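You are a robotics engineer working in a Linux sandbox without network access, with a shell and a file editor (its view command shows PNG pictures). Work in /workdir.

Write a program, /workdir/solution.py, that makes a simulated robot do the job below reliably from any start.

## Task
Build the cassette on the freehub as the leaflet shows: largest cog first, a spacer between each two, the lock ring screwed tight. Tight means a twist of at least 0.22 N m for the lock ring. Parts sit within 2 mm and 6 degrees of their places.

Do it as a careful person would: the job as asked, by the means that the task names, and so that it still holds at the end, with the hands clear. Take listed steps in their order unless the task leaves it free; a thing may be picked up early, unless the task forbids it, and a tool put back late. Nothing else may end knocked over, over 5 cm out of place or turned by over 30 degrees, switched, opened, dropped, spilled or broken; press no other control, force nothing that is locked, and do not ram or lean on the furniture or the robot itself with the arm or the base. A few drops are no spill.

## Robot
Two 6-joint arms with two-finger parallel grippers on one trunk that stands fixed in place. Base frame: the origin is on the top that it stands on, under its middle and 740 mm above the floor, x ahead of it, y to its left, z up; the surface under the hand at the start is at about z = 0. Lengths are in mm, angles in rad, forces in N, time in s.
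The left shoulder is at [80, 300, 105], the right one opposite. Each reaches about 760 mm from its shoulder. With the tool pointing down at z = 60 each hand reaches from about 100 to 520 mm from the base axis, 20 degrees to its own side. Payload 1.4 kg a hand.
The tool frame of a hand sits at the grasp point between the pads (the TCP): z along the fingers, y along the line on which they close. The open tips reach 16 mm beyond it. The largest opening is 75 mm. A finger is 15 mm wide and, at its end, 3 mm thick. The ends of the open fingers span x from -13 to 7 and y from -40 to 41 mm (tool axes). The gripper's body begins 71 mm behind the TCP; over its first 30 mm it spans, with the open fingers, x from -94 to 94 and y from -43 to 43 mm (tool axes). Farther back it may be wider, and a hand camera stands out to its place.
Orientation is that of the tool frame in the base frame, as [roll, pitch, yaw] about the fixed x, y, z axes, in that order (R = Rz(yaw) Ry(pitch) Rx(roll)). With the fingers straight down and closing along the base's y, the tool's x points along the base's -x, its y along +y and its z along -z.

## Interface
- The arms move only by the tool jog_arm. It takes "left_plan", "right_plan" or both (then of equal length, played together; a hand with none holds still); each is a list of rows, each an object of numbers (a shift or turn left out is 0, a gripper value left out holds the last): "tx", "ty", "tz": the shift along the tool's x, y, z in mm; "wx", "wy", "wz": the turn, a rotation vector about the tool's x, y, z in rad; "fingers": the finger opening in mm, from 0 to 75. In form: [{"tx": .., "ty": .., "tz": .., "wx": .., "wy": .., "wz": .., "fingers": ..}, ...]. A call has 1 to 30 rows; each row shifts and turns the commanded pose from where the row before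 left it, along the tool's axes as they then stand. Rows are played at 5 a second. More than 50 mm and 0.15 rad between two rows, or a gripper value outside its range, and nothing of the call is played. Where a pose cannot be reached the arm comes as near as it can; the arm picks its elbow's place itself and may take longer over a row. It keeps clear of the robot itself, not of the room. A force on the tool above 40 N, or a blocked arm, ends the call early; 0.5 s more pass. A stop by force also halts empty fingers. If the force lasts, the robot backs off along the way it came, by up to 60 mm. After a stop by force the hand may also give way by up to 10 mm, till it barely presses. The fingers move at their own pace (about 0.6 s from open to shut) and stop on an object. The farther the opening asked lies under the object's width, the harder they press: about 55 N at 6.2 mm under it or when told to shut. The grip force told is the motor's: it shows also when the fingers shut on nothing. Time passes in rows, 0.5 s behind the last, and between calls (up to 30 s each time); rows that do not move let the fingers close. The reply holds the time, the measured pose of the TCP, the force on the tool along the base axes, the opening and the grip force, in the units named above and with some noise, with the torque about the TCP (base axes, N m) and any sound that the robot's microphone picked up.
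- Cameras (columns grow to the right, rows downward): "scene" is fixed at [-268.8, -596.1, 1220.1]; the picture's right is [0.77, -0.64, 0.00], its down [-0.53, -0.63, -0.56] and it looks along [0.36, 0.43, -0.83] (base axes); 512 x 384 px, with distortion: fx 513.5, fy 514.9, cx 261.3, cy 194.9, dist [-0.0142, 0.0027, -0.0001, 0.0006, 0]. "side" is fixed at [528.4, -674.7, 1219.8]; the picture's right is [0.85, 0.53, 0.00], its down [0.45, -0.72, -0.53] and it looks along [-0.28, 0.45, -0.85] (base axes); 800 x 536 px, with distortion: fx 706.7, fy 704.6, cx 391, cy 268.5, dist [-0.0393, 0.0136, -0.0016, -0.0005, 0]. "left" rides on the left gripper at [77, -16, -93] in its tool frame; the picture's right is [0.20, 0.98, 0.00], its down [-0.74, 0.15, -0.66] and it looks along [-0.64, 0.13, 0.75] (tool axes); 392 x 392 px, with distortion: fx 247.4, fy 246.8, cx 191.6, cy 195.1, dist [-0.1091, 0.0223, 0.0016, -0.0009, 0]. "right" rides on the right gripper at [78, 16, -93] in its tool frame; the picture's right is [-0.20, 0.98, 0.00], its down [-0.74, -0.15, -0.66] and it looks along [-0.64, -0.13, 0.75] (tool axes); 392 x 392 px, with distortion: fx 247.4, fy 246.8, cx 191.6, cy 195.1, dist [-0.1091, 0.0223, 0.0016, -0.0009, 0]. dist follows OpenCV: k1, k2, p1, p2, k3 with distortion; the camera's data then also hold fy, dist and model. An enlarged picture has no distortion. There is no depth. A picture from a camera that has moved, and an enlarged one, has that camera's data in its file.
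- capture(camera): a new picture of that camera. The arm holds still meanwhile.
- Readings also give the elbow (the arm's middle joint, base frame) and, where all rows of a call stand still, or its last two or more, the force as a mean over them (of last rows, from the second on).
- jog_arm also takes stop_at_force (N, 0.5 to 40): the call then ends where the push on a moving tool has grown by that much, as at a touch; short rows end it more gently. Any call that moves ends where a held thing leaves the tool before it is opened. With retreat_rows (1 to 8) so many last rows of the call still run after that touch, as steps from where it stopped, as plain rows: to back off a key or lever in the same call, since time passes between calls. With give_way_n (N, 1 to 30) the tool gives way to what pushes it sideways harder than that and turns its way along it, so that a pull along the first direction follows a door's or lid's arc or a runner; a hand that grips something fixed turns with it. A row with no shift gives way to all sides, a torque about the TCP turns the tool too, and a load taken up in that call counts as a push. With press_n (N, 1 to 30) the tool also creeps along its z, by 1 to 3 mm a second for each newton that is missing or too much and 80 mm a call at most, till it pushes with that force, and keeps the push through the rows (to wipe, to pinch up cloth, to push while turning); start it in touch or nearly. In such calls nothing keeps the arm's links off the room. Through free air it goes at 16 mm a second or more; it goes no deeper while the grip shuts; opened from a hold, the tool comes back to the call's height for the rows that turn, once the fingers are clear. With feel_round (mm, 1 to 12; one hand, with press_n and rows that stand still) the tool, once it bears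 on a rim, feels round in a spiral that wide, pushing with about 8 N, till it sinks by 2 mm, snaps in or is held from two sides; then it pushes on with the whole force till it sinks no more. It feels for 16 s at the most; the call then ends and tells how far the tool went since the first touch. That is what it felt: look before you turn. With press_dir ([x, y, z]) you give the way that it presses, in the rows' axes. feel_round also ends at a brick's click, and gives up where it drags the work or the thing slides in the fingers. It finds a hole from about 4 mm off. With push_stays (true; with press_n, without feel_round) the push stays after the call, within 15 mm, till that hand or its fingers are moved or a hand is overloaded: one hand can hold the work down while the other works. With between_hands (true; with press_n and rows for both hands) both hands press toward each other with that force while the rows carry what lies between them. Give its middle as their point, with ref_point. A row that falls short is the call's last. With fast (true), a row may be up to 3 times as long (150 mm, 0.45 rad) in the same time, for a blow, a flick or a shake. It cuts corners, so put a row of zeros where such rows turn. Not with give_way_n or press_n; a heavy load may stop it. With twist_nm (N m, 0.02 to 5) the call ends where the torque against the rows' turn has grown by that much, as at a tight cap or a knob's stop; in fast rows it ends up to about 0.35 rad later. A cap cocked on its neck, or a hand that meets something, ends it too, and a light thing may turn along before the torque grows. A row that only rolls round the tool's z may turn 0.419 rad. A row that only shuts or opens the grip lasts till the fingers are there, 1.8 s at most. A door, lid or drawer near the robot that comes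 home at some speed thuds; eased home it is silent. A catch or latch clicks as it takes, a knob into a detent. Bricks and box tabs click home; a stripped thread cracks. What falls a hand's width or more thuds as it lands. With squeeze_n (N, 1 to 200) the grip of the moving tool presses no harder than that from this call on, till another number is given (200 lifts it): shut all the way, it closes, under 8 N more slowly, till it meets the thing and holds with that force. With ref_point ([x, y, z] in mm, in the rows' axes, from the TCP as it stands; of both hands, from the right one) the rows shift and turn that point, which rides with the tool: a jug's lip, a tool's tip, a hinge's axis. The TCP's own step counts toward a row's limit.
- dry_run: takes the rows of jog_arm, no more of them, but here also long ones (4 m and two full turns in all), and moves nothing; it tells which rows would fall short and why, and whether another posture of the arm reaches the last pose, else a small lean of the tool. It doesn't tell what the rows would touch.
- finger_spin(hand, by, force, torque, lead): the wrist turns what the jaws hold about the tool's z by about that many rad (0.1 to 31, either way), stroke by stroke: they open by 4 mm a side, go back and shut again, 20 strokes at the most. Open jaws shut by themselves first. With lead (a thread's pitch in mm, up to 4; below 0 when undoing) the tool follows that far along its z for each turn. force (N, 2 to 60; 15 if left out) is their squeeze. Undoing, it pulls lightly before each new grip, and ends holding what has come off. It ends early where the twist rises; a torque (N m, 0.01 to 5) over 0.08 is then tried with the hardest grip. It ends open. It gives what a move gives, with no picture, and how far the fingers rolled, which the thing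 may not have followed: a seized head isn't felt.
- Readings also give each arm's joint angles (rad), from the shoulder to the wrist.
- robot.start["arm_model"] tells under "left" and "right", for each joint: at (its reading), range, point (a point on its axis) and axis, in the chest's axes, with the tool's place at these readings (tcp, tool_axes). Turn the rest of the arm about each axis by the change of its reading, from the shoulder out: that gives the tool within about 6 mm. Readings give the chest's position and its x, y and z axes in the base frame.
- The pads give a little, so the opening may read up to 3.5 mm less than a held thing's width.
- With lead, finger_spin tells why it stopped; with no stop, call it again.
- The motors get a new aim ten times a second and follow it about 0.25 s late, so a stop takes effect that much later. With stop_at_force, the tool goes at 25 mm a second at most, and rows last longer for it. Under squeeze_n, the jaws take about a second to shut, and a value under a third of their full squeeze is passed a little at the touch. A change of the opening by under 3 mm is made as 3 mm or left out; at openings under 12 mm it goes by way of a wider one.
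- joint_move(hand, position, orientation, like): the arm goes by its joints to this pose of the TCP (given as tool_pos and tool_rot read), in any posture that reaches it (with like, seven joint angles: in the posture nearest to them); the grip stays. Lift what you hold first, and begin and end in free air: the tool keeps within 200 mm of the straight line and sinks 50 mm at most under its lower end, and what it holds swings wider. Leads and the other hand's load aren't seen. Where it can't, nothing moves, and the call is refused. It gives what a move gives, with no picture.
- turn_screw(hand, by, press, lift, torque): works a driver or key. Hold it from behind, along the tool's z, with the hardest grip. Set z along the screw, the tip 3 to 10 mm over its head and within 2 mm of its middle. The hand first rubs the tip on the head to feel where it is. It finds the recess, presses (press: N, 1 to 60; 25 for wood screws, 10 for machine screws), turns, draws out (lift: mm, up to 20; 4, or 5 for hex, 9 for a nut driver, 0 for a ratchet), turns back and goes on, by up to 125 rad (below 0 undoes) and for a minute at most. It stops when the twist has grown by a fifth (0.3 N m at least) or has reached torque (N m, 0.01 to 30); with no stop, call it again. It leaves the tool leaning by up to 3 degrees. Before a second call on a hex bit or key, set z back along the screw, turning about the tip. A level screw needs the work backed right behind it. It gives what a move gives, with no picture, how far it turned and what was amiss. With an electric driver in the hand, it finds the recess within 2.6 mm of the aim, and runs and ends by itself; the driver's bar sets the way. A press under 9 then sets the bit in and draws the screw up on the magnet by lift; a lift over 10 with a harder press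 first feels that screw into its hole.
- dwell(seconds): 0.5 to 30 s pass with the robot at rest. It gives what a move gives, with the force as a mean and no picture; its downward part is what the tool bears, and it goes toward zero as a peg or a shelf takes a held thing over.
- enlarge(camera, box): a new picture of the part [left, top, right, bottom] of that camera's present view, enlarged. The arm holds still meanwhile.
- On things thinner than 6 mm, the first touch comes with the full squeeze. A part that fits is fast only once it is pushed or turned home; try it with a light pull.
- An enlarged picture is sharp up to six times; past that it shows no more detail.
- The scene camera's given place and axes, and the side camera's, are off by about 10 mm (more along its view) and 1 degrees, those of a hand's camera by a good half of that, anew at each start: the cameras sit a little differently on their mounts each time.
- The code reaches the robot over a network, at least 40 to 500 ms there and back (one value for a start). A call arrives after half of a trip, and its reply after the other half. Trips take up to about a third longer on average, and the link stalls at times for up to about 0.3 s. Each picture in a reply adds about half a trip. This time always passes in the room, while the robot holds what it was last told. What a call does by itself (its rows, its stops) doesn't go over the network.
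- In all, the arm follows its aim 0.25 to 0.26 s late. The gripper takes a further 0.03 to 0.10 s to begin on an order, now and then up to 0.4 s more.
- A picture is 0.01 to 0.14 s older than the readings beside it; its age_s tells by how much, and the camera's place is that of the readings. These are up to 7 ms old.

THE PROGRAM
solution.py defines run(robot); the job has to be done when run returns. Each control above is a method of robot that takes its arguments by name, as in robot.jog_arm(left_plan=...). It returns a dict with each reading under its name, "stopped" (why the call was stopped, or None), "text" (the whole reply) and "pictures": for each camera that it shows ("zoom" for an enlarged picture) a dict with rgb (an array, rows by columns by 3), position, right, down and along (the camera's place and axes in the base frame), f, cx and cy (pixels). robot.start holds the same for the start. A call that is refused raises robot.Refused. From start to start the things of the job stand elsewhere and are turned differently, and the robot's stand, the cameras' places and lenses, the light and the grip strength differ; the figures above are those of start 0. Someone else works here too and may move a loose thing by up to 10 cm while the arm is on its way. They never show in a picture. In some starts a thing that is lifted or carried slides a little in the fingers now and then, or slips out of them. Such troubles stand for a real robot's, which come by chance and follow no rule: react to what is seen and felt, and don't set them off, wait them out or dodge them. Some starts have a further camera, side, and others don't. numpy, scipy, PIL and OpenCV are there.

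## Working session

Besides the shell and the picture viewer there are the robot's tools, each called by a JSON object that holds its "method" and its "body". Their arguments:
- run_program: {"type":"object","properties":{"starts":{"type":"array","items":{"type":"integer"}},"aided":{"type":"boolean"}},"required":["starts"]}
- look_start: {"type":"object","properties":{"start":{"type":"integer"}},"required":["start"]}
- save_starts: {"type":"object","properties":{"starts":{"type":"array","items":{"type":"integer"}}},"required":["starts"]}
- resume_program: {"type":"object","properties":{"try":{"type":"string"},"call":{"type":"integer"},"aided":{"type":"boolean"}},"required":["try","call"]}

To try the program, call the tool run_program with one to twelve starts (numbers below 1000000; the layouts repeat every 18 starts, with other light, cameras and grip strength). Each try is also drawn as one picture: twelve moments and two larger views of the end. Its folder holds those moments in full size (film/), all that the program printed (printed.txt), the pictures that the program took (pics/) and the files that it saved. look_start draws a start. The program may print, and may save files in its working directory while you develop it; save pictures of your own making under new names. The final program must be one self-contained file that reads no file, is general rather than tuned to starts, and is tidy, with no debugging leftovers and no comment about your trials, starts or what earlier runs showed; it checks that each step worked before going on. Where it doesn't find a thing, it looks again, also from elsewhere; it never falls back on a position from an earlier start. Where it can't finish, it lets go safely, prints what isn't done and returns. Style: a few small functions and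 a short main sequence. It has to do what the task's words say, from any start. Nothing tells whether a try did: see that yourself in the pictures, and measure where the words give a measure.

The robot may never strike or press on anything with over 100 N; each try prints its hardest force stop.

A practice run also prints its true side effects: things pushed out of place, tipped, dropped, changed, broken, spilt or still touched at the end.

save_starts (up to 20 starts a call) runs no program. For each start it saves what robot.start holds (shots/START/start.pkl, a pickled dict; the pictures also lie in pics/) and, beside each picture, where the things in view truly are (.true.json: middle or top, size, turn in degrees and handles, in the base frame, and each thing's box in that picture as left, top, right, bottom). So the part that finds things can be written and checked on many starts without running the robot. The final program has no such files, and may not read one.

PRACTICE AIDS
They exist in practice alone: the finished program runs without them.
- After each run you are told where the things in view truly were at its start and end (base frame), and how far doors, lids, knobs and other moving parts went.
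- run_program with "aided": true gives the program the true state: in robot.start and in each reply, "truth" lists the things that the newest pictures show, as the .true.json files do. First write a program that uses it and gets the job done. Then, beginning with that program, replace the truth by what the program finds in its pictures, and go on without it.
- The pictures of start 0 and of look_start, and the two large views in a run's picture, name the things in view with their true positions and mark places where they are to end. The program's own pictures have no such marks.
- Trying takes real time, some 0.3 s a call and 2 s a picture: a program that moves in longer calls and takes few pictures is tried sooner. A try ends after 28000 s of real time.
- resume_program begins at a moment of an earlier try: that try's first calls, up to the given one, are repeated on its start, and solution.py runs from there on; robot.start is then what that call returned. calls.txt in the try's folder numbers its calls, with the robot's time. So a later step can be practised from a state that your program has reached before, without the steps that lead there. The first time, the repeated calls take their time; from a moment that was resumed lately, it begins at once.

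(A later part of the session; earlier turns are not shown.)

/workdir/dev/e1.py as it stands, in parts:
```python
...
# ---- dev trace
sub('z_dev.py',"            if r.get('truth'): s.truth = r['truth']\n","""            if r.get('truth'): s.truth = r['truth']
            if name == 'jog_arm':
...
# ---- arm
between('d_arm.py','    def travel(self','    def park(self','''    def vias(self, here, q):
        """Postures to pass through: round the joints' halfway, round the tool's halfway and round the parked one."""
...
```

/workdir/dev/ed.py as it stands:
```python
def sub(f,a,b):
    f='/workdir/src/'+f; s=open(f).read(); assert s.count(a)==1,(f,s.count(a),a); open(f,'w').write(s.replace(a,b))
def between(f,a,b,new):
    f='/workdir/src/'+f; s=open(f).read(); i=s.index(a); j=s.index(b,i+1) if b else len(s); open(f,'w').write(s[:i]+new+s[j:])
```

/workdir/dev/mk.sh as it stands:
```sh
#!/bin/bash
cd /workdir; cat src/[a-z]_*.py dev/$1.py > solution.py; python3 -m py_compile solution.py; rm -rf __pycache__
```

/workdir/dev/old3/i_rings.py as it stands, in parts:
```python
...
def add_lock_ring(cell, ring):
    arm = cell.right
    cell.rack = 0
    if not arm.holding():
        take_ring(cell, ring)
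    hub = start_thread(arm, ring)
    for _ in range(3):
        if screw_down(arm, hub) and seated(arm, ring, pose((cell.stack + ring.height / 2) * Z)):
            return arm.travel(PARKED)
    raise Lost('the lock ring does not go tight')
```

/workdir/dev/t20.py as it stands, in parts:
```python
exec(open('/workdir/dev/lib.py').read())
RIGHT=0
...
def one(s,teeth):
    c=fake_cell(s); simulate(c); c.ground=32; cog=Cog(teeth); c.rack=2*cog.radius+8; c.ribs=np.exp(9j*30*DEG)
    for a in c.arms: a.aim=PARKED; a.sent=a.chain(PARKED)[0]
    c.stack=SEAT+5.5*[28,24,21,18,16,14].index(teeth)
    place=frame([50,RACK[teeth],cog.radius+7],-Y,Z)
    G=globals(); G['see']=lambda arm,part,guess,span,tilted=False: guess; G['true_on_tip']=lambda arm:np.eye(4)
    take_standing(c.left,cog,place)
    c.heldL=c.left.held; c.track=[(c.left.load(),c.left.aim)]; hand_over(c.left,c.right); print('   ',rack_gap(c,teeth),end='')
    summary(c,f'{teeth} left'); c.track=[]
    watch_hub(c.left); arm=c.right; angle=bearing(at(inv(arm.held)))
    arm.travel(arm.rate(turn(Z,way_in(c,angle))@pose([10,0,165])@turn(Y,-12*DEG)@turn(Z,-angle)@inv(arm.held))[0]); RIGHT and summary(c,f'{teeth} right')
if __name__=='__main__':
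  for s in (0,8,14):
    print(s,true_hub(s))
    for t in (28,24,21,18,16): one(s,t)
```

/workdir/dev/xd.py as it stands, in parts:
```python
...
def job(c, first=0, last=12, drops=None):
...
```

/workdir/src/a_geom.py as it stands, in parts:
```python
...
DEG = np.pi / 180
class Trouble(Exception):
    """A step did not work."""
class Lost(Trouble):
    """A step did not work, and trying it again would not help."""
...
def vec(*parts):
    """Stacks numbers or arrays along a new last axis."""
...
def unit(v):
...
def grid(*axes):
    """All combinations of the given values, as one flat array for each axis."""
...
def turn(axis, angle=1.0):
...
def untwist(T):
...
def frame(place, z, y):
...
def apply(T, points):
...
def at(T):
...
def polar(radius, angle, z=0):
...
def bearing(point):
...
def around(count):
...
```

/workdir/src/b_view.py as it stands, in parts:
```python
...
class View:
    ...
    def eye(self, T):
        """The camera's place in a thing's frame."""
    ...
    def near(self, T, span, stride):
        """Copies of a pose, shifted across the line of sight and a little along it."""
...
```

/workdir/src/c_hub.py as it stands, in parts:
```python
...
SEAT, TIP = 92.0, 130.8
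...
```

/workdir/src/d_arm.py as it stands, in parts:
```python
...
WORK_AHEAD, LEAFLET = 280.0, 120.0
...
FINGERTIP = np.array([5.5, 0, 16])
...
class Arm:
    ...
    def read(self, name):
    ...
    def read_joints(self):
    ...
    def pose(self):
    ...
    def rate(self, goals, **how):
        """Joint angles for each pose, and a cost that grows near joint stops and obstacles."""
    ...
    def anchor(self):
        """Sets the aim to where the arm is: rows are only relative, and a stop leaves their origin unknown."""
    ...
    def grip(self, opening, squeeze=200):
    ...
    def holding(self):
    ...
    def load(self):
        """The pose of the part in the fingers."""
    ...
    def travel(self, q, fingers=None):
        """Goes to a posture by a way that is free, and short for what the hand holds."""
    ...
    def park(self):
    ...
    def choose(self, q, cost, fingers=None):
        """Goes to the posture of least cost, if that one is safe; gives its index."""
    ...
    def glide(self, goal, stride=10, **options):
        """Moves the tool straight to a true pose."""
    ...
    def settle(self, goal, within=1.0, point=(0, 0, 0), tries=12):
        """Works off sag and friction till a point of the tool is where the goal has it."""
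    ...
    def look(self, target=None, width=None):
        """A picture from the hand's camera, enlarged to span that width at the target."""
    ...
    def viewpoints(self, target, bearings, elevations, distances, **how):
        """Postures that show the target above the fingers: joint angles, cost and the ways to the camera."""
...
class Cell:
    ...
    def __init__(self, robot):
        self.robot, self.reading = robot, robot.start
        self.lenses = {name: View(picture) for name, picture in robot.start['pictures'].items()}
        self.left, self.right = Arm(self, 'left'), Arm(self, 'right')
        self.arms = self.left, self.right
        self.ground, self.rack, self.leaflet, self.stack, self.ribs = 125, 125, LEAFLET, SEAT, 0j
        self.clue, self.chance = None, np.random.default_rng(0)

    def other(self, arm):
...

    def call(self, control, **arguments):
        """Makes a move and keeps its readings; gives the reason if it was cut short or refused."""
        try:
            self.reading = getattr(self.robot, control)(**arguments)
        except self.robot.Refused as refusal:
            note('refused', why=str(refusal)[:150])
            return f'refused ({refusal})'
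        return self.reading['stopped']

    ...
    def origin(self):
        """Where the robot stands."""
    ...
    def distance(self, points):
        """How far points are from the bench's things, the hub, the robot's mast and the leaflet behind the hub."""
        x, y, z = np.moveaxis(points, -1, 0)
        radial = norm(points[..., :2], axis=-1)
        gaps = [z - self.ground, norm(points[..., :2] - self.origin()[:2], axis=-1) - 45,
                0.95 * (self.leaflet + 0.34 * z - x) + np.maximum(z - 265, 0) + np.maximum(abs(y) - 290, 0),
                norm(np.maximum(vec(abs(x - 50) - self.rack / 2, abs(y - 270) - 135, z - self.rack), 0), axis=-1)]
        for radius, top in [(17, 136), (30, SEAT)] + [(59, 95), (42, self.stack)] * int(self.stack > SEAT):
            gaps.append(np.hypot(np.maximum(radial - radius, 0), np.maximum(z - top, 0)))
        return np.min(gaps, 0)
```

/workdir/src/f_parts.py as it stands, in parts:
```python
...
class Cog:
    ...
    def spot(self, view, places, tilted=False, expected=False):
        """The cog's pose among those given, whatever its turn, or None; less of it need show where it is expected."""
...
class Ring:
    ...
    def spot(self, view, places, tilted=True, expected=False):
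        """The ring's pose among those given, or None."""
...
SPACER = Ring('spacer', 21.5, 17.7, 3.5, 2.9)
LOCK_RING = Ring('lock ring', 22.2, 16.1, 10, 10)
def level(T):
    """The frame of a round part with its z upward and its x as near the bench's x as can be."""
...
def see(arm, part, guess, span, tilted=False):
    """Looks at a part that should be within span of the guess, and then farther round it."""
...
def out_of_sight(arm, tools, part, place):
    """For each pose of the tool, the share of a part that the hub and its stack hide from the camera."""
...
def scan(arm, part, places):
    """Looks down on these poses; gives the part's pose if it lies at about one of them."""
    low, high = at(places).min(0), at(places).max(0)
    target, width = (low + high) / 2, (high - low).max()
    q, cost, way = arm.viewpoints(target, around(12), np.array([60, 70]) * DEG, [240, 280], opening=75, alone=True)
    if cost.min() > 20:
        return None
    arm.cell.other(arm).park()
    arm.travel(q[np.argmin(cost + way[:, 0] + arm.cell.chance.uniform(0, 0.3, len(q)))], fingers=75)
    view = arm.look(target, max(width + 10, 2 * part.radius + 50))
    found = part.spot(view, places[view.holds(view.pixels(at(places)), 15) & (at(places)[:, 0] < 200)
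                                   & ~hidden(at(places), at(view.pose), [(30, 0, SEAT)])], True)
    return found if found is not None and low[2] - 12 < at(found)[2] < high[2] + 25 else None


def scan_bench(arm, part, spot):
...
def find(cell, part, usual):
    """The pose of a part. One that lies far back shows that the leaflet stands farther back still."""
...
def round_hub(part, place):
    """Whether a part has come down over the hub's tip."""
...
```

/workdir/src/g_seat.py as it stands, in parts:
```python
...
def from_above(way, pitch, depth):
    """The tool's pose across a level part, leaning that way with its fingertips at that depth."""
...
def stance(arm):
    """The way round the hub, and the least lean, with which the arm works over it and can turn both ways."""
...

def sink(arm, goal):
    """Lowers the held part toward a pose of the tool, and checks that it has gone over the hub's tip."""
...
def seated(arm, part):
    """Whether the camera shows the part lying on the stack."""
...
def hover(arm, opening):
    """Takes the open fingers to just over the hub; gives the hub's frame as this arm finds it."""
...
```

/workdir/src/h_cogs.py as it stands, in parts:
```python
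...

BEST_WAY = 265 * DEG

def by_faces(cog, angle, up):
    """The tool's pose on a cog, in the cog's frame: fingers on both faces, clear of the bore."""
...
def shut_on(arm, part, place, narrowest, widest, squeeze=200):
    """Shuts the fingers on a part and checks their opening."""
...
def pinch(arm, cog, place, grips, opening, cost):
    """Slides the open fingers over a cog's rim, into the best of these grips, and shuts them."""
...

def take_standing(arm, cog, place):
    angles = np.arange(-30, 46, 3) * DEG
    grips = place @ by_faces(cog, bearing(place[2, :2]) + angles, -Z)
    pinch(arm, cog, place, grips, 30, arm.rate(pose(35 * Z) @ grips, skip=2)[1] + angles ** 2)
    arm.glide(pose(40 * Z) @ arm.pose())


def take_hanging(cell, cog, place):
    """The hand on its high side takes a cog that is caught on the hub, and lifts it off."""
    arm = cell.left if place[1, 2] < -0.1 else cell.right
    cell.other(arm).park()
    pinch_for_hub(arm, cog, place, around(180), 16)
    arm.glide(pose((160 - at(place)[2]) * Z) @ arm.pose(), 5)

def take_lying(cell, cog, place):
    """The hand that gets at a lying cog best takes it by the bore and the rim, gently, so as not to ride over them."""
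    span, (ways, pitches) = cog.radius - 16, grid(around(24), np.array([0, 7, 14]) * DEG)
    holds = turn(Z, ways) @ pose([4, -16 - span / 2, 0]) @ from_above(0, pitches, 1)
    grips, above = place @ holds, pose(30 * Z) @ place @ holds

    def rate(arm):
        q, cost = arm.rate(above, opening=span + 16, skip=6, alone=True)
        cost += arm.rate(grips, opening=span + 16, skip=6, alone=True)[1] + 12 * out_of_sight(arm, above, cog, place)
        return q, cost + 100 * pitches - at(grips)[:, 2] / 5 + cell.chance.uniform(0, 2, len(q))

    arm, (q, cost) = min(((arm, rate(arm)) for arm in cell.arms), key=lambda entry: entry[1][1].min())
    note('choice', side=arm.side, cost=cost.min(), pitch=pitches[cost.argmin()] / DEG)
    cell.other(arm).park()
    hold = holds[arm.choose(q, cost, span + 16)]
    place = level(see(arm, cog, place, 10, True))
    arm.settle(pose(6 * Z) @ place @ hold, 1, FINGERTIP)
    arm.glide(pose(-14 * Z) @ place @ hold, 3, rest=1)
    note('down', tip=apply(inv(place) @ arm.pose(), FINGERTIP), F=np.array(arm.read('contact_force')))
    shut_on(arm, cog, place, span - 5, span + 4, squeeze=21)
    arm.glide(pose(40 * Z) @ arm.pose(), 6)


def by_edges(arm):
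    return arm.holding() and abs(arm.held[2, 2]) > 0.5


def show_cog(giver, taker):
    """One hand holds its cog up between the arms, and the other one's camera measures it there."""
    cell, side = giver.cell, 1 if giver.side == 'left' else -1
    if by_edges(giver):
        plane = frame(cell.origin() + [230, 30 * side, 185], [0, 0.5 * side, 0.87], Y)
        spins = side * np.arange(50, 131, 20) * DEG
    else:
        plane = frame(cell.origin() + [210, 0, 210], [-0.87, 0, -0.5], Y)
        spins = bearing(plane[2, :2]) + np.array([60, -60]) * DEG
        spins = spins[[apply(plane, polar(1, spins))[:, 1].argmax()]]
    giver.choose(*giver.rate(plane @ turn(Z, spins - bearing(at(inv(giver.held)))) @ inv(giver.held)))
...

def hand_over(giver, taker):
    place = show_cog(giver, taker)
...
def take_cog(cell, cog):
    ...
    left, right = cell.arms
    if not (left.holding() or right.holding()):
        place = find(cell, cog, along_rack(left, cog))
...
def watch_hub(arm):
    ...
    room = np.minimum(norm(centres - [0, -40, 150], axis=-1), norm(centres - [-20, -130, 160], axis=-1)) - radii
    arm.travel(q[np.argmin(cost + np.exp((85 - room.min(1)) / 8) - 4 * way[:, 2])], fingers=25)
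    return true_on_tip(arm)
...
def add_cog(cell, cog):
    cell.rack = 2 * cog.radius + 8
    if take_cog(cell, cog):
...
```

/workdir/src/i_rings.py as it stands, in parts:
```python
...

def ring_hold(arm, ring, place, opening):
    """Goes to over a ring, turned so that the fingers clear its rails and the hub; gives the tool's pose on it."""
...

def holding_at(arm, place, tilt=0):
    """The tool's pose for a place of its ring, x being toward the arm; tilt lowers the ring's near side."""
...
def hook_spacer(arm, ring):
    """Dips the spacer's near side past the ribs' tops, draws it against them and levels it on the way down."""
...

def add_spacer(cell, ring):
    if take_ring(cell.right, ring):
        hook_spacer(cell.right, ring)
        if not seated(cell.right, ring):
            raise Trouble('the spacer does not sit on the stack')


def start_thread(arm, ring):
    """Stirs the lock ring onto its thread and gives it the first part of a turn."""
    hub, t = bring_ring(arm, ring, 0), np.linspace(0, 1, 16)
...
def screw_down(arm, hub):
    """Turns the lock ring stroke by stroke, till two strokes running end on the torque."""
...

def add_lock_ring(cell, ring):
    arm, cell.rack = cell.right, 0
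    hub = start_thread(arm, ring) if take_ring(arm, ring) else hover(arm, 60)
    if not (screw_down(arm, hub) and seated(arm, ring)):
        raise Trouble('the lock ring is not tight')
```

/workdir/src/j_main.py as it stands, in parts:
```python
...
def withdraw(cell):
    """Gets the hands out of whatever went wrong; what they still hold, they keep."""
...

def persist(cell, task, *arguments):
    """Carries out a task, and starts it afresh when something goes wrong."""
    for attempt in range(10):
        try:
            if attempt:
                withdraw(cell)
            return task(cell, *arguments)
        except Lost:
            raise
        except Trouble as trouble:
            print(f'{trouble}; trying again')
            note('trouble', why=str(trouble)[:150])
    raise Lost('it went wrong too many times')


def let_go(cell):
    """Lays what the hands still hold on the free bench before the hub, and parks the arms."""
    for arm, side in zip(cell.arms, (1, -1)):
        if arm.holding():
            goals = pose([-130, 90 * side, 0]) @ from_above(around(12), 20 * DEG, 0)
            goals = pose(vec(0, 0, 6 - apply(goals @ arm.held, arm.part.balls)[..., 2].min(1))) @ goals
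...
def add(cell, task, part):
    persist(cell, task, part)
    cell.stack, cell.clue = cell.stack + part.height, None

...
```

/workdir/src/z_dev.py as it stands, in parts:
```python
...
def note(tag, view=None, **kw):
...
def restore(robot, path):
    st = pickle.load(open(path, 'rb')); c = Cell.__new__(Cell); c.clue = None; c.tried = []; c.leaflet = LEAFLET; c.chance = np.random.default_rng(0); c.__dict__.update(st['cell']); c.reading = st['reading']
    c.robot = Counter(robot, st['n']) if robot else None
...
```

```bash
cd /workdir; cat > dev/e2.py <<'E'
import sys; sys.path.insert(0,'/workdir/dev')
from ed import *
sub('d_arm.py',"= 125, 125, LEAFLET, SEAT, 0j\n        self.clue, self.chance = None, np.random.default_rng(0)","= 125, 60, LEAFLET, SEAT, 0j\n        self.clue, self.tried, self.chance = None, [], np.random.default_rng(0)")
sub('d_arm.py',"                norm(np.maximum(vec(abs(x - 50) - self.rack / 2, abs(y - 270) - 135, z - self.rack), 0), axis=-1)]",
"                norm(np.maximum(vec(np.hypot(x - 50, z - self.rack - 6) - self.rack, abs(y - 270) - 135), 0), axis=-1)]")
sub('h_cogs.py',"cell.rack = 2 * cog.radius + 8","cell.rack = cog.radius")
between('h_cogs.py','def take_standing','def take_hanging','''def take_standing(arm, cog, place):
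    """Takes a cog from above, lifts it out of its slot and draws it edgewise from between its neighbours."""
    angles = np.arange(-30, 46, 3) * DEG
    grips = place @ by_faces(cog, bearing(place[2, :2]) + angles, -Z)
    pinch(arm, cog, place, grips, 30, arm.rate(pose(35 * Z) @ grips, skip=2)[1] + angles ** 2)
    arm.glide(pose(40 * Z) @ arm.pose())
    out, up = grid(np.arange(-120, 121, 15), np.arange(0, 91, 15))
    exits = pose(np.outer(out, unit(np.cross(place[:3, 2], Z))) + np.outer(up, Z)) @ arm.pose()
    arm.glide(exits[np.argmin(arm.rate(exits)[1] + np.hypot(out, up) / 20)], 15)


''')
E
python3 dev/e2.py; sed -i 's/c.rack=2\*cog.radius+8/c.rack=cog.radius/; s/    take_standing(c.left,cog,place)/    c.track=[]; take_standing(c.left,cog,place); print("   exit",at(c.left.load()).round()-[50,RACK[teeth],cog.radius+6], round(float(c.left.leeway(c.left.aim)),2),end="")/; s/c.heldL=c.left.held; c.track=\[(c.left.load(),c.left.aim)\]/c.heldL=c.left.held/; s/for s in (0,8,14)/for s in (0,13,8,4,1,2,14)/; s/for t in (28,24,21,18,16)/for t in (28,24,21,18)/' dev/t20.py; python3 dev/t20.py
```

```text
0 [240. -50.   0.]
   exit [ 60.     0.   116.39] 0.04    rackgap 48 hubgap 30 zmin 15  28 left: rows 27 len 421 direct 290 zmax 223 x -30..110 tilt
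   exit [-120.      0.     56.45] 0.15    rackgap 48 hubgap 32 zmin 17  24 left: rows 34 len 333 direct 217 zmax 210 x -70..50 tilt
   exit [75.    0.   86.49] 0.15    rackgap 48 hubgap 43 zmin 17  21 left: rows 28 len 513 direct 382 zmax 210 x -30..125 tilt
   exit [-75.     0.    70.53] 0.19    rackgap 100 hubgap 37 zmin 17  18 left: rows 31 len 248 direct 198 zmax 210 x -30..50 tilt
13 [240.  50.   0.]
   exit [ 60.     0.   116.39] 0.04    rackgap 48 hubgap 30 zmin 15  28 left: rows 30 len 549 direct 378 zmax 273 x -30..111 tilt
   exit [-105.      0.     56.45] 0.12    rackgap 43 hubgap 37 zmin 15  24 left: rows 29 len 485 direct 294 zmax 253 x -99..50 tilt
   exit [90.    0.   71.49] 0.16    rackgap 48 hubgap 33 zmin 17  21 left: rows 36 len 656 direct 474 zmax 210 x -30..140 tilt
   exit [45.    0.   85.53] 0.18    rackgap 100 hubgap 39 zmin 17  18 left: rows 24 len 369 direct 261 zmax 210 x -30..96 tilt
8 [290. -50.   0.]
   exit [-120.      0.     56.39] 0.15    rackgap 48 hubgap 51 zmin 15  28 left: rows 30 len 424 direct 307 zmax 210 x -87..50 tilt
   exit [-105.      0.     71.45] 0.17    rackgap 48 hubgap 58 zmin 15  24 left: rows 32 len 312 direct 241 zmax 210 x -80..50 tilt
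   exit [-75.     0.    86.49] 0.14    rackgap 48 hubgap 63 zmin 15  21 left: rows 31 len 495 direct 396 zmax 210 x -80..50 tilt
   exit [-60.     0.    85.53] 0.19    rackgap 100 hubgap 51 zmin 15  18 left: rows 28 len 251 direct 225 zmax 210 x -80..50 tilt
4 [290.   0.   0.]
   exit [-120.      0.     56.39] 0.15    rackgap 48 hubgap 34 zmin 15  28 left: rows 33 len 473 direct 348 zmax 210 x -85..50 tilt
   exit [-105.      0.     71.45] 0.16    rackgap 48 hubgap 45 zmin 15  24 left: rows 30 len 359 direct 274 zmax 210 x -81..50 tilt
   exit [-75.     0.    86.49] 0.14    rackgap 48 hubgap 40 zmin 15  21 left: rows 31 len 550 direct 440 zmax 210 x -80..50 tilt
   exit [-60.     0.    85.53] 0.17    rackgap 100 hubgap 42 zmin 17  18 left: rows 26 len 290 direct 249 zmax 210 x -80..50 tilt
1 [290.  50.   0.]
   exit [-120.      0.     56.39] 0.15    rackgap 48 hubgap 41 zmin 17  28 left: rows 41 len 533 direct 391 zmax 210 x -106..50 tilt
   exit [-105.      0.     71.45] 0.16    rackgap 48 hubgap 38 zmin 15  24 left: rows 30 len 409 direct 311 zmax 210 x -80..50 tilt
   exit [-75.     0.    86.49] 0.18    rackgap 48 hubgap 36 zmin 17  21 left: rows 33 len 614 direct 485 zmax 225 x -80..50 tilt
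   exit [-60.     0.    85.53] 0.17    rackgap 100 hubgap 47 zmin 17  18 left: rows 25 len 343 direct 281 zmax 210 x -80..50 tilt
2 [290. 100.   0.]
   exit [-120.      0.     71.39] 0.1    rackgap 48 hubgap 35 zmin 17  28 left: rows 43 len 586 direct 435 zmax 215 x -103..50 tilt
   exit [-105.      0.     71.45] 0.15    rackgap 48 hubgap 52 zmin 17  24 left: rows 35 len 476 direct 351 zmax 210 x -102..50 tilt
   exit [-75.     0.    86.49] 0.16    rackgap 48 hubgap 37 zmin 15  21 left: rows 34 len 672 direct 532 zmax 225 x -80..50 tilt
   exit [  0.     0.   100.53] 0.13    rackgap 100 hubgap 39 zmin 15  18 left: rows 27 len 398 direct 318 zmax 224 x -80..50 tilt
14 [290. 150.   0.]
   exit [-120.      0.     71.39] 0.11    rackgap 47 hubgap 29 zmin 17  28 left: rows 40 len 655 direct 481 zmax 221 x -93..50 tilt
   exit [-105.      0.     71.45] 0.15    rackgap 48 hubgap 52 zmin 15  24 left: rows 39 len 527 direct 394 zmax 210 x -101..50 tilt
   exit [-75.     0.    86.49] 0.17    rackgap 48 hubgap 39 zmin 15  21 left: rows 37 len 728 direct 578 zmax 225 x -80..50 tilt
   exit [  0.     0.   100.53] 0.13    rackgap 100 hubgap 50 zmin 17  18 left: rows 25 len 449 direct 357 zmax 230 x -80..50 tilt
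```

```bash
cd /workdir; cat > dev/e2.py <<'E'
import sys; sys.path.insert(0,'/workdir/dev')
from ed import *
between('h_cogs.py','    out, up = grid(np.arange(-120','def take_hanging','''    out, up, spin = grid(np.arange(-120, 121, 15), np.arange(0, 91, 15), [-0.4, -0.2, 0, 0.2, 0.4])
    exits = pose(np.outer(out, unit(np.cross(place[:3, 2], Z))) + np.outer(up, Z)) @ arm.load() @ turn(Z, spin)
    cost = arm.rate(exits @ inv(arm.held))[1] + np.hypot(out, up) / 30 + at(exits)[:, 0] / 40 + abs(spin)
    arm.glide(exits[cost.argmin()] @ inv(arm.held), 15)


''')
E
python3 dev/e2.py; sed -i 's/for s in (0,13,8,4,1,2,14)/for s in (0,13,8,1,14)/' dev/t20.py; python3 dev/t20.py | sed 's/zmin.*left://'
```

```text
0 [240. -50.   0.]
   exit [-45.     0.   131.39] 0.17    rackgap 48 hubgap 30  rows 28 len 387 direct 290 zmax 218 x -30..50 tilt
   exit [-120.      0.     56.45] 0.18    rackgap 48 hubgap 34  rows 37 len 339 direct 217 zmax 210 x -70..50 tilt
   exit [-75.     0.    86.49] 0.18    rackgap 48 hubgap 43  rows 29 len 505 direct 382 zmax 210 x -30..50 tilt
   exit [-90.     0.    55.53] 0.24    rackgap 100 hubgap 38  rows 33 len 269 direct 198 zmax 210 x -41..50 tilt
13 [240.  50.   0.]
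   exit [-45.     0.   131.39] 0.19    rackgap 48 hubgap 30  rows 32 len 554 direct 378 zmax 288 x -30..50 tilt
   exit [-75.     0.   101.45] 0.19    rackgap 48 hubgap 37  rows 29 len 431 direct 294 zmax 254 x -30..50 tilt
   exit [-105.      0.     56.49] 0.19    rackgap 48 hubgap 38  rows 46 len 663 direct 474 zmax 212 x -71..50 tilt
   exit [-90.     0.    55.53] 0.21    rackgap 100 hubgap 39  rows 33 len 421 direct 261 zmax 227 x -40..50 tilt
8 [290. -50.   0.]
   exit [-120.      0.     71.39] 0.24    rackgap 48 hubgap 51  rows 32 len 419 direct 307 zmax 210 x -91..50 tilt
   exit [-120.      0.     56.45] 0.21    rackgap 48 hubgap 58  rows 33 len 331 direct 241 zmax 210 x -83..50 tilt
   exit [-105.      0.     56.49] 0.22    rackgap 48 hubgap 63  rows 34 len 517 direct 396 zmax 210 x -80..50 tilt
   exit [-90.     0.    55.53] 0.3    rackgap 100 hubgap 54  rows 32 len 275 direct 225 zmax 210 x -80..50 tilt
1 [290.  50.   0.]
   exit [-105.      0.    101.39] 0.24    rackgap 48 hubgap 33  rows 34 len 540 direct 391 zmax 247 x -80..50 tilt
   exit [-120.      0.     56.45] 0.19    rackgap 48 hubgap 36  rows 30 len 428 direct 311 zmax 210 x -88..50 tilt
   exit [-105.      0.     56.49] 0.27    rackgap 48 hubgap 36  rows 38 len 645 direct 485 zmax 210 x -100..50 tilt
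   exit [-90.     0.    55.53] 0.27    rackgap 100 hubgap 38  rows 28 len 365 direct 281 zmax 210 x -80..50 tilt
14 [290. 150.   0.]
   exit [-120.      0.     71.39] 0.23    rackgap 48 hubgap 62  rows 43 len 730 direct 481 zmax 279 x -103..50 tilt
   exit [-105.      0.     71.45] 0.27    rackgap 48 hubgap 37  rows 33 len 539 direct 394 zmax 227 x -80..50 tilt
   exit [-105.      0.     56.49] 0.28    rackgap 48 hubgap 33  rows 40 len 763 direct 578 zmax 215 x -80..50 tilt
   exit [-90.     0.    55.53] 0.26    rackgap 100 hubgap 36  rows 28 len 482 direct 357 zmax 212 x -80..50 tilt
```

```bash
cd /workdir; cat > dev/e3.py <<'E'
import sys; sys.path.insert(0,'/workdir/dev')
from ed import *
between('d_arm.py','    def settle(self','    # -- looking','''    def settle(self, goal, within=1.0, point=(0, 0, 0), tries=12):
        """Works off sag and friction till a point of the tool is where the goal has it, or the tool bears on something."""
        free = np.array(self.read('contact_force'))
        for slack in within * np.linspace(1, 2, tries):
            here = self.pose()
            there = (norm(apply(goal, point) - apply(here, point)) < slack
                     and norm(untwist(inv(here) @ goal)[3:]) < DEG * max(slack, 1))
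            if there or norm(self.read('contact_force') - free) > 14:
                return
            self.glide(goal)

''')
between('f_parts.py','def see(arm','def out_of_sight','''def see(arm, part, guess, span, turns=np.eye(4)):
    """Looks at a part that should be within span of the guess, perhaps turned; then farther round it."""
    for span in (span, span + 25):
        view = arm.look(at(guess), 2 * (part.radius + span) + 12)
        places = (view.near(guess, span, 1.5)[:, None] @ turns).reshape(-1, 4, 4)
        found = part.spot(view, places, turns.ndim > 2 or isinstance(part, Ring), expected=True)
        if found is not None:
            return found
    raise Trouble(f'the {arm.side} camera does not see the {part.name}')


''')
E
grep -n "see(" src/*.py; grep -n "cell.right\|cell.left" src/[f-j]*.py | cut -c1-150
```

```text
src/f_parts.py:101:def see(arm, part, guess, span, tilted=False):
src/h_cogs.py:54:        yield None if place is None else see(arm, cog, place, 3)
src/h_cogs.py:92:    place = level(see(arm, cog, place, 10, True))
src/h_cogs.py:118:    return see(taker, giver.part, guess, 12)
src/h_cogs.py:171:        arm.held = inv(arm.pose()) @ fix @ see(cell.left, cog, inv(fix) @ arm.load(), span)
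src/i_rings.py:31:        place = see(arm, ring, place, 10)
src/i_rings.py:54:        arm.held = inv(arm.pose()) @ see(arm, ring, arm.load(), span)
src/f_parts.py:152:        return cell.left if isinstance(part, Cog) and spot[1] > cell.origin()[1] else cell.right
src/f_parts.py:156:        yield scan_hub(cell.right, part)
src/f_parts.py:163:    yield scan_hub(cell.right, part)
src/h_cogs.py:71:    arm = cell.left if place[1, 2] < -0.1 else cell.right
src/h_cogs.py:161:    arm, fix = cell.right, watch_hub(cell.left)
src/h_cogs.py:171:        arm.held = inv(arm.pose()) @ fix @ see(cell.left, cog, inv(fix) @ arm.load(), span)
src/h_cogs.py:195:    if not seated(cell.right, cog):
src/h_cogs.py:196:        tamp(cell.right)
src/h_cogs.py:197:        if not seated(cell.right, cog):
src/i_rings.py:79:    if take_ring(cell.right, ring):
src/i_rings.py:80:        hook_spacer(cell.right, ring)
src/i_rings.py:81:        if not seated(cell.right, ring):
src/i_rings.py:117:    arm, cell.rack = cell.right, 0
```

```bash
cd /workdir; cat > dev/e3.py <<'E'
import sys; sys.path.insert(0,'/workdir/dev')
from ed import *
between('d_arm.py','    def settle(self','    # -- looking','''    def settle(self, goal, within=1.0, point=(0, 0, 0), tries=12):
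        """Works off sag and friction till a point of the tool is where the goal has it, or bears on something."""
        free = np.array(self.read('contact_force'))
        for slack in within * np.linspace(1, 2, tries):
            here = self.pose()
            there = (norm(apply(goal, point) - apply(here, point)) < slack
                     and norm(untwist(inv(here) @ goal)[3:]) < DEG * max(slack, 1))
            if there or norm(self.read('contact_force') - free) > 14:
                note('bears', F=self.read('contact_force') - free) if not there else 0
                return
            self.glide(goal)

''')
sub('d_arm.py','''    def call(self, control''','''    def holder(self):
        return next((arm for arm in self.arms if arm.holding()), None)

    def whim(self, cost):
        """A cost with some chance in it, so that a second try goes another way."""
        return cost + self.chance.uniform(0, 0.6 if self.attempt else 0.1, len(cost))

    def call(self, control''')
sub('d_arm.py',"self.clue, self.tried, self.chance = None, [], np.random.default_rng(0)","self.clue, self.tried, self.attempt, self.chance = None, [], 0, np.random.default_rng(0)")
sub('z_dev.py',"c.tried = [];","c.tried = []; c.attempt = 0;")
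sub('z_dev.py',"c.__dict__.update(st['cell']);","c.__dict__.update(st['cell']); c.rack = min(c.rack, 60) if c.rack < 60 or 'tried' in st['cell'] else min(c.rack / 2 - 4, 60);")
between('f_parts.py','def see(arm','def out_of_sight','''def see(arm, part, guess, span, tilted=False, turns=np.eye(4)):
    """Looks at a part that should be within span of the guess, perhaps turned; then farther round it."""
    for span in (span, span + 25):
        view = arm.look(at(guess), 2 * (part.radius + span) + 12)
        places = (view.near(guess, span, 1.5)[:, None] @ turns).reshape(-1, 4, 4)
        found = part.spot(view, places, tilted or isinstance(part, Ring), expected=True)
        if found is not None:
            return found
    raise Trouble(f'the {arm.side} camera does not see the {part.name}')


''')
sub('f_parts.py',"np.argmin(cost + way[:, 0] + arm.cell.chance.uniform(0, 0.3, len(q)))","arm.cell.whim(cost + way[:, 0]).argmin()")
sub('f_parts.py',"cell.left if isinstance(part, Cog) and spot[1] > cell.origin()[1] else cell.right","cell.left if spot[1] > cell.origin()[1] else cell.right")
sub('g_seat.py','def sink(arm','''def stand_over(cell, part, place, opening, holds):
    """Takes the hand that gets at a lying part best to over it, shunning grips that have been tried.

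    holds(arm) gives poses of the tool on the part with a cost for each; gives the arm and the pose chosen.
    """
    def rate(arm):
        (poses, cost), how = holds(arm), dict(opening=opening, skip=6, alone=True)
        grips, above = place @ poses, pose(30 * Z) @ place @ poses
        q, approach = arm.rate(above, **how)
        fingers = apply(grips, FINGERTIP + np.outer([1, -1], Y) * opening / 2)
        cost = cost + approach + arm.rate(grips, **how)[1] + 12 * out_of_sight(arm, above, part, place)
        cost += np.exp((30 - norm(fingers[..., :2], axis=2).min(1)) / 5)
        for tried in cell.tried:
            cost += 10 * np.exp(-untwist(inv(tried) @ grips) ** 2 @ np.repeat([1e-3, 3], 3))
        return arm, poses, q, cost

    arm, poses, q, cost = min(map(rate, cell.arms), key=lambda entry: entry[3].min())
    cell.other(arm).park()
    hold = poses[arm.choose(q, cost, opening)]
    note('choice', side=arm.side, cost=cost.min(), way=bearing((place @ hold)[:3, 0]) / DEG, lean=np.arccos(-hold[2, 2]) / DEG)
    cell.tried.append(place @ hold)
    return arm, hold


def sink(arm''')
between('h_cogs.py','def take_lying','def hand_over','''def take_lying(cell, cog, place):
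    """Takes a lying cog by its bore and its rim, gently, so that the fingertips do not ride over them."""
    span, (ways, pitches) = cog.radius - 16, grid(around(24), np.array([0, 7, 14]) * DEG)
    holds = turn(Z, ways) @ pose([4, -16 - span / 2, 0]) @ from_above(0, pitches, 4)
    arm, hold = stand_over(cell, cog, place, span + 16, lambda _: (holds, 100 * pitches - at(place @ holds)[:, 2] / 5))
    place = level(see(arm, cog, place, 10, True))
    arm.settle(place @ pose(9 * Z) @ hold, 1, FINGERTIP)
    arm.settle(place @ hold, 1, FINGERTIP, 4)
    note('down', tip=apply(inv(place) @ arm.pose(), FINGERTIP), F=np.array(arm.read('contact_force')))
    shut_on(arm, cog, place, span - 5, span + 4, GENTLE)
    arm.glide(pose(40 * Z) @ arm.pose(), 6)


def by_edges(arm):
    return arm.holding() and abs(arm.held[1, 2]) < 0.5


def show_cog(giver, taker):
    """One hand holds its cog up between the arms, and the other one's camera measures it there."""
    cell, side, swings = giver.cell, 1 if giver.side == 'left' else -1, np.eye(4)
    if by_edges(giver):
        plane = frame(cell.origin() + [230, 30 * side, 185], [0, 0.5 * side, 0.87], Y)
        spins, swings = side * np.arange(50, 131, 20) * DEG, turn(giver.held[1, :3], np.linspace(-1.2, 1.2, 9))
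    else:
        plane = frame(cell.origin() + [210, 0, 210], [-0.87, 0, -0.5], Y)
        spins = bearing(plane[2, :2]) + np.array([60, -60]) * DEG
        spins = spins[[apply(plane, polar(1, spins))[:, 1].argmax()]]
    q, cost = giver.rate(plane @ turn(Z, spins - bearing(at(inv(giver.held)))) @ inv(giver.held))
    giver.choose(q, cost + norm(q - giver.read_joints(), axis=1))
    guess = giver.load()
    q, cost, way = taker.viewpoints(at(guess), around(18), np.arange(10, 71, 15) * DEG, [150, 190], opening=24)
    taker.travel(q[cell.whim(cost - abs(way @ guess[:3, 2])).argmin()], fingers=24)
    giver.held = inv(giver.pose()) @ see(taker, giver.part, guess, 12, by_edges(giver), swings)
    return giver.load()


''')
sub('h_cogs.py',"BEST_WAY = 265 * DEG","BEST_WAY, GENTLE = 265 * DEG, 21")
sub('h_cogs.py',"    if not (left.holding() or right.holding()):","    if not cell.holder():")
sub('h_cogs.py',"np.argmin(cost + np.exp((85 - room.min(1)) / 8) - 4 * way[:, 2])","arm.cell.whim(cost + np.exp((85 - room.min(1)) / 8) - 4 * way[:, 2]).argmin()")
between('i_rings.py','def ring_hold','def holding_at','''def ring_holds(arm, ring, place):
    """Poses of the tool across a ring, with their cost: best where it is level, and along the rails if it is on them."""
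    (ways, leans), (_, y, z) = grid(around(36), np.array([0, 6, 12, 18]) * DEG), at(place)
    holds = from_above(ways, stance(arm)[1] + leans, 2.3 if ring is SPACER else 1)
    cost = 30 * leans + 150 * (place @ holds)[:, 2, 1] ** 2 + 100 * np.cos(ways) ** 2 * (9 < z < 30 and y < -150)
    return holds, cost + 2 * (arm.side == 'left')


def grasp_ring(arm, ring, place, hold, opening):
    """Feels for a ring with a gentle grip, deeper or less deep after a miss, then grips hard and lifts it."""
    lift = 1.0 if place[2, 2] < np.cos(7 * DEG) else 0.0
    for _ in range(3):
        arm.settle(pose(22 * Z) @ place @ hold, 2.5)
        place = see(arm, ring, place, 10)
        arm.settle(pose((lift + 8) * Z) @ place @ hold, 1.5, FINGERTIP)
        arm.settle(pose(lift * Z) @ place @ hold, 1, FINGERTIP, 8)
        note('down', lift=lift, off=apply(arm.pose(), FINGERTIP) - apply(pose(lift * Z) @ place @ hold, FINGERTIP), F=np.array(arm.read('contact_force')))
        excess = arm.grip(0, GENTLE) - 2 * ring.radius
        note('felt', excess=excess)
        if -4 < excess < 1.5:
            shut_on(arm, ring, place, 2 * ring.radius - 4.5, 2 * ring.radius + 0.3)
            return arm.glide(pose(40 * Z) @ arm.pose())
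        lift += 1.5 * np.sign(excess)
        arm.grip(arm.read('gripper_width') + 6, GENTLE)
        arm.glide(pose(15 * Z) @ arm.pose())
        arm.grip(opening)
    raise Trouble(f'the {ring.name} does not stay in the fingers')


def take_ring(cell, ring):
    """Gets a ring into a hand and gives that arm; gives None if the ring is in place on the hub already."""
    if not cell.holder():
        rails = (scan_bench(cell.right, ring, vec(25, y)) for y in (-235, -330)[::-1 if ring is LOCK_RING else 1])
        place, opening = find(cell, ring, rails), 2 * ring.radius + 14
        if round_hub(ring, place) and (ring is LOCK_RING or at(place)[2] < cell.stack + 1):
            return None
        arm, hold = stand_over(cell, ring, place, opening, lambda arm: ring_holds(arm, ring, place))
        grasp_ring(arm, ring, place, hold, opening)
        return arm
    return cell.holder()


''')
between('i_rings.py','def add_spacer','def start_thread','''def add_spacer(cell, ring):
    arm = take_ring(cell, ring)
    if arm:
        hook_spacer(arm, ring)
        if not seated(arm, ring):
            raise Trouble('the spacer does not sit on the stack')


''')
between('i_rings.py','def add_lock_ring',None,'''def add_lock_ring(cell, ring):
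    cell.rack, holder = 0, take_ring(cell, ring)
    arm = holder or cell.right
    hub = start_thread(arm, ring) if holder else hover(arm, 60)
    if not (screw_down(arm, hub) and seated(arm, ring)):
        raise Trouble('the lock ring is not tight')


''')
between('j_main.py','def persist','def let_go','''def persist(cell, task, *arguments):
    """Carries out a task, and starts it afresh when something goes wrong; a grip that keeps failing is given up."""
    failures_in_hand = 0
    for cell.attempt in range(16):
        try:
            if cell.attempt:
                withdraw(cell)
            if failures_in_hand == 4:
                let_go(cell)
            return task(cell, *arguments)
        except Lost:
            raise
        except Trouble as trouble:
            print(f'{trouble}; trying again')
            note('trouble', why=str(trouble)[:150])
            failures_in_hand = failures_in_hand % 4 + 1 if cell.holder() else 0
    raise Lost('it went wrong too many times')


''')
sub('j_main.py',"cell.stack, cell.clue = cell.stack + part.height, None","cell.stack, cell.clue, cell.tried = cell.stack + part.height, None, []")
E
python3 dev/e3.py; sed -n '/def scan_hub/,/^def search/p' src/f_parts.py
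```

```text
def scan_hub(arm, part):
    """Looks for a part that has come down on the hub: hanging on it, lying on the stack or seated."""
    stack, tilts = arm.cell.stack, np.linspace(-0.45, 0.45, 7)
    hanging = lattice(Z, 9, 3, np.arange(stack + 2, TIP + 5, 3))[:, None] @ turn(vec(*grid(tilts, tilts), 0))
    found = scan(arm, part, np.vstack([hanging.reshape(-1, 4, 4), lattice(Z, 50, 2, [stack + 2])]))
    return pose(stack * Z) if found is None and seated(arm, part) else found


def search(cell, part, usual):
```

```bash
cd /workdir; cat > dev/e3.py <<'E'
import sys; sys.path.insert(0,'/workdir/dev')
from ed import *
sub('i_rings.py',"at(place)[2] < cell.stack + 1)","seated(cell.right, ring))")
sub('i_rings.py',"    cell.rack, holder = 0, take_ring(cell, ring)\n","    cell.rack = 0\n    holder = take_ring(cell, ring)\n")
E
python3 dev/e3.py
cat > dev/xh.py <<'E'
exec(open('/workdir/dev/xd.py').read())
def experiment(robot):
    import json
    q=np.array(robot.start['right_joint angles']); t=robot.start['clock']
    path,n,i,j={'a':('036_start14/cp_p9',699,9,11)}['a']
    c=restore(robot,f'/workdir/runs/{path}.pkl'); c.robot.n=n; c.reading=robot.start; c.right.anchor(); c.left.anchor()
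    job(c,i,j)
E
dev/mk.sh xh; python3 dev/t20.py | tail -4 | sed 's/zmin.*left://'
```

```text
0 [240. -50.   0.]
   exit [-45.     0.   131.39] 0.17Traceback (most recent call last):
  File "/workdir/dev/t20.py", line 38, in <module>
    for t in (28,24,21,18): one(s,t)
                            ~~~^^^^^
  File "/workdir/dev/t20.py", line 31, in one
    c.heldL=c.left.held; hand_over(c.left,c.right); print('   ',rack_gap(c,teeth),end='')
                         ~~~~~~~~~^^^^^^^^^^^^^^^^
  File "/workdir/src/h_cogs.py", line 114, in hand_over
    place = show_cog(giver, taker)
  File "/workdir/src/h_cogs.py", line 109, in show_cog
    giver.held = inv(giver.pose()) @ see(taker, giver.part, guess, 12, by_edges(giver), swings)
                                     ~~~^^^^^^^^^^^^^^^^^^^^^^^^^^^^^^^^^^^^^^^^^^^^^^^^^^^^^^^
TypeError: one.<locals>.<lambda>() takes from 4 to 5 positional arguments but 6 were given
```

{"method": "resume_program", "body": {"try": "036_start14", "call": 699}}

```text
start 14: the program ran to its end; ended at 1852 s after 203 calls; force stops 5, the hardest at 125 N; side effects: none; picture: runs/037_start14/film.png
truly, at the start (base frame, mm): twenty-eight tooth cog middle [340.0, 443.0, 65.0], turned 90.0 degrees; cog spacer middle [270.0, -50.0, 17.0], turned -90.0 degrees; twenty-four tooth cog middle [340.0, 343.0, 57.0], turned 90.0 degrees; cog spacer middle [269.0, -136.0, 14.0], turned -82.0 degrees; twenty-one tooth cog middle [340.0, 543.0, 50.0], turned 90.0 degrees; cog spacer middle [270.0, -200.0, 17.0], turned -90.0 degrees; eighteen tooth cog middle [339.0, 295.0, 44.0], turned 0.0 degrees; cog spacer middle [360.0, -50.0, 17.0], turned -90.0 degrees; sixteen tooth cog middle [339.0, 395.0, 40.0], turned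 0.0 degrees; cog spacer middle [360.0, -125.0, 17.0], turned -90.0 degrees; fourteen tooth cog middle [338.0, 495.0, 36.0], turned 0.0 degrees; lock ring middle [360.0, -200.0, 20.0], turned -90.0 degrees; enamel mug middle [630.0, -430.0, 40.0], turned -76.0 degrees; leaflet middle [552.0, 28.0, 133.0], turned -90.0 degrees
truly, at the end (base frame, mm): twenty-eight tooth cog middle [290.0, 150.0, 93.0], turned 34.0 degrees; cog spacer middle [290.0, 150.0, 107.0], turned -119.0 degrees; twenty-four tooth cog middle [290.0, 150.0, 99.0], turned -169.0 degrees; cog spacer middle [290.0, 150.0, 118.0], turned -154.0 degrees; twenty-one tooth cog middle [290.0, 150.0, 104.0], turned 110.0 degrees; cog spacer middle [290.0, 150.0, 112.0], turned -118.0 degrees; eighteen tooth cog middle [290.0, 150.0, 110.0], turned 29.0 degrees; cog spacer middle [290.0, 150.0, 96.0], turned 75.0 degrees; sixteen tooth cog middle [290.0, 149.0, 115.0], turned -171.0 degrees; cog spacer middle [290.0, 150.0, 101.0], turned -74.0 degrees; fourteen tooth cog middle [290.0, 150.0, 121.0], turned -172.0 degrees; lock ring middle [361.0, -200.0, 20.0], turned -89.0 degrees; enamel mug middle [630.0, -430.0, 40.0], turned -76.0 degrees; leaflet middle [563.0, 27.0, 133.0], turned -92.0 degrees
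the right arm: stopped in row 1 (right hand): the force on the tool passed its limit at 40 N (the readings are from after the stop); the commanded pose is now the measured one; trying again
the left arm: stopped in row 3 (left hand): the force on the tool passed its limit at 70 N (the readings are from after the stop); the commanded pose is now the measured one; trying again
the left arm: stopped in row 3 (left hand): the force on the tool passed its limit at 57 N (the readings are from after the stop); the commanded pose is now the measured one; trying again
the left arm: stopped in row 2 (left hand): the force on the tool passed its limit at 94 N (the readings are from after the stop); the commanded pose is now the measured one; trying again
the left arm: stopped in row 3 (left hand): the force on the tool passed its limit at 125 N (the readings are from after the stop); the commanded pose is now the measured one; trying again
DONE 902 1851.9
```

```bash
cd /workdir; cut -c1-200 runs/037_start14/dev.txt | grep -v "'share': 0.[0-3]"
```

```text
PART 9 spacer
[704] ring {'T': [35.6, -270.7, 4.1, -4.2, -11.2, 0.7], 'score': 0.95, 'share': 0.85}
[706] choice {'side': 'right', 'cost': 1.51, 'way': -38.58, 'lean': 30.0}
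[709] ring {'T': [30.0, -265.0, 6.6, -0.2, -14.2, 0.1], 'score': 0.79, 'share': 0.82}
[714] bears {'F': [-3.5, -2.0, 15.5]}
[714] down {'lift': 1.0, 'off': [-0.91, 0.2, 5.82], 'F': [0.0, -2.2, 16.0]}
[715] felt {'excess': -40.3}
[721] ring {'T': [28.8, -275.6, 6.6, -0.2, -13.2, -0.0], 'score': 0.64, 'share': 0.87}
[727] bears {'F': [-2.7, -1.9, 16.1]}
[727] down {'lift': -0.5, 'off': [-0.61, 0.44, 6.84], 'F': [-1.7, -2.4, 19.2]}
[728] felt {'excess': -43.0}
[737] ring {'T': [28.2, -287.1, 6.8, -0.2, -13.2, -0.0], 'score': 0.63, 'share': 0.92}
[744] bears {'F': [1.4, -2.0, 17.0]}
[744] down {'lift': -2.0, 'off': [0.56, 1.8, 8.06], 'F': [-1.1, -2.3, 20.7]}
[745] felt {'excess': -43.0}
[746] STOP jog_arm stopped in row 1 (right hand): the force on the tool passed its limit at 40 N (the reading
[747] trouble {'why': 'the right arm: stopped in row 1 (right hand): the force on the tool passed its limit at 40 N (the readings are from after the stop); the commanded pos'}
[753] ring {'T': [30.3, -293.7, 4.1, -2.1, -12.9, -0.2], 'score': 0.89, 'share': 0.87}
[756] choice {'side': 'left', 'cost': 4.37, 'way': 18.42, 'lean': 18.0}
[761] ring {'T': [29.4, -297.0, 5.8, 0.0, -13.6, 0.0], 'score': 0.89, 'share': 0.84}
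[773] down {'lift': 1.0, 'off': [1.1, -1.27, 3.45], 'F': [-0.3, -0.7, 9.3]}
[774] felt {'excess': -39.3}
[780] bears {'F': [2.7, -0.7, -19.5]}
[782] ring {'T': [31.5, -313.6, 8.5, 0.2, -14.1, 0.0], 'score': 0.8, 'share': 0.79}
[788] bears {'F': [-5.7, 4.0, 15.2]}
[795] bears {'F': [3.8, -10.5, 10.6]}
[795] down {'lift': -0.5, 'off': [-0.17, -2.14, 2.95], 'F': [1.1, -5.5, 8.2]}
[796] felt {'excess': -39.6}
[800] STOP jog_arm stopped in row 3 (left hand): the force on the tool passed its limit at 70 N (the readings
[801] trouble {'why': 'the left arm: stopped in row 3 (left hand): the force on the tool passed its limit at 70 N (the readings are from after the stop); the commanded pose '}
[804] STOP jog_arm stopped in row 3 (left hand): the force on the tool passed its limit at 57 N (the readings
[805] trouble {'why': 'the left arm: stopped in row 3 (left hand): the force on the tool passed its limit at 57 N (the readings are from after the stop); the commanded pose '}
[808] STOP jog_arm stopped in row 2 (left hand): the force on the tool passed its limit at 94 N (the readings
[809] trouble {'why': 'the left arm: stopped in row 2 (left hand): the force on the tool passed its limit at 94 N (the readings are from after the stop); the commanded pose '}
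[812] STOP jog_arm stopped in row 3 (left hand): the force on the tool passed its limit at 125 N (the reading
[813] trouble {'why': 'the left arm: stopped in row 3 (left hand): the force on the tool passed its limit at 125 N (the readings are from after the stop); the commanded pose'}
[820] ring {'T': [31.9, -334.6, 4.5, -1.2, -13.3, -0.1], 'score': 0.96, 'share': 0.92}
[822] choice {'side': 'left', 'cost': 5.87, 'way': -179.56, 'lean': 18.0}
[825] ring {'T': [34.4, -338.5, 7.7, -0.1, -13.1, -0.0], 'score': 0.76, 'share': 0.78}
[837] down {'lift': 1.0, 'off': [0.25, 0.24, 1.02], 'F': [-1.9, 4.3, -0.5]}
[838] felt {'excess': -1.2}
[839] shut {'w': 41.5, 'name': 'spacer'}
[842] ring {'T': [22.1, -11.6, 157.7, -1.7, -8.8, -32.9], 'score': 0.99, 'share': 0.88}
[843] tip {'T': [-1.1, 0.7, 72.9, -0.0, 0.0, -0.0], 'share': 0.45}
[845] ring {'T': [-1.9, 0.2, 155.3, -6.0, -9.4, -0.8], 'score': 0.99, 'share': 0.93}
[847] above {'miss': 0.71, 'held': [4.4, 0.9, 17.1, -46.1, -156.7, 7.6]}
[848] hook {'place': [-0.3, -1.17, 127.32], 'F': [-0.8, -0.05, 0.6]}
[849] hook {'place': [-0.35, -0.27, 123.9], 'F': [1.03, 0.43, 2.0]}
[850] hook {'place': [-4.45, 0.08, 116.21], 'F': [1.05, -0.87, -0.1]}
[851] sink {'name': 'spacer', 'place': [2.92, -2.07, 117.09], 'F': [-0.3, 1.4, -1.3]}
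[854] tip {'T': [1.2, -0.7, 69.9, 0.0, 0.0, -0.0], 'share': 0.55}
[854] seated {'name': 'spacer', 'dz': -0.46, 'share': 0.92}
rows 66
checkpoint p10 854
PART 10 14T cog
[856] cog {'teeth': 14, 'T': [46.8, 343.8, 38.5, 70.3, 68.9, -66.6], 'share': 0.72}
[857] cog {'teeth': 14, 'T': [46.4, 343.8, 38.9, 70.8, 68.2, -67.1], 'share': 0.74}
[857] choice {'cost': 0.04}
[862] shut {'w': 1.0, 'name': '14T cog'}
[867] cog {'teeth': 14, 'T': [-84.5, -149.1, 209.8, 122.9, -60.0, -72.5], 'share': 0.83}
[867] choice {'cost': 0.01}
[873] shut {'w': 1.0, 'name': '14T cog'}
[878] tip {'T': [0.4, 0.2, 69.1, 0.0, 0.0, -0.0], 'share': 0.7}
[880] cog {'teeth': 14, 'T': [-0.9, -5.2, 165.2, -4.1, -17.6, -169.4], 'share': 0.65}
[883] cog {'teeth': 14, 'T': [4.1, 1.2, 143.8, -2.8, -18.2, -168.8], 'share': 0.6}
[891] above {'miss': 0.75, 'held': [-0.3, 2.8, 36.2, -89.5, 12.5, 13.3]}
[895] sink {'name': '14T cog', 'place': [1.45, -0.87, 124.05], 'F': [-0.1, 0.0, 1.1]}
[897] laid {'tip': [-5.28, -23.96, 120.22], 'F': [-0.3, 0.3, 1.5]}
[900] tip {'T': [2.9, 1.0, 67.1, -0.0, -0.0, -0.0], 'share': 0.74}
[900] seated {'name': '14T cog', 'dz': -0.35, 'share': 0.76}
rows 66
checkpoint p11 900
```

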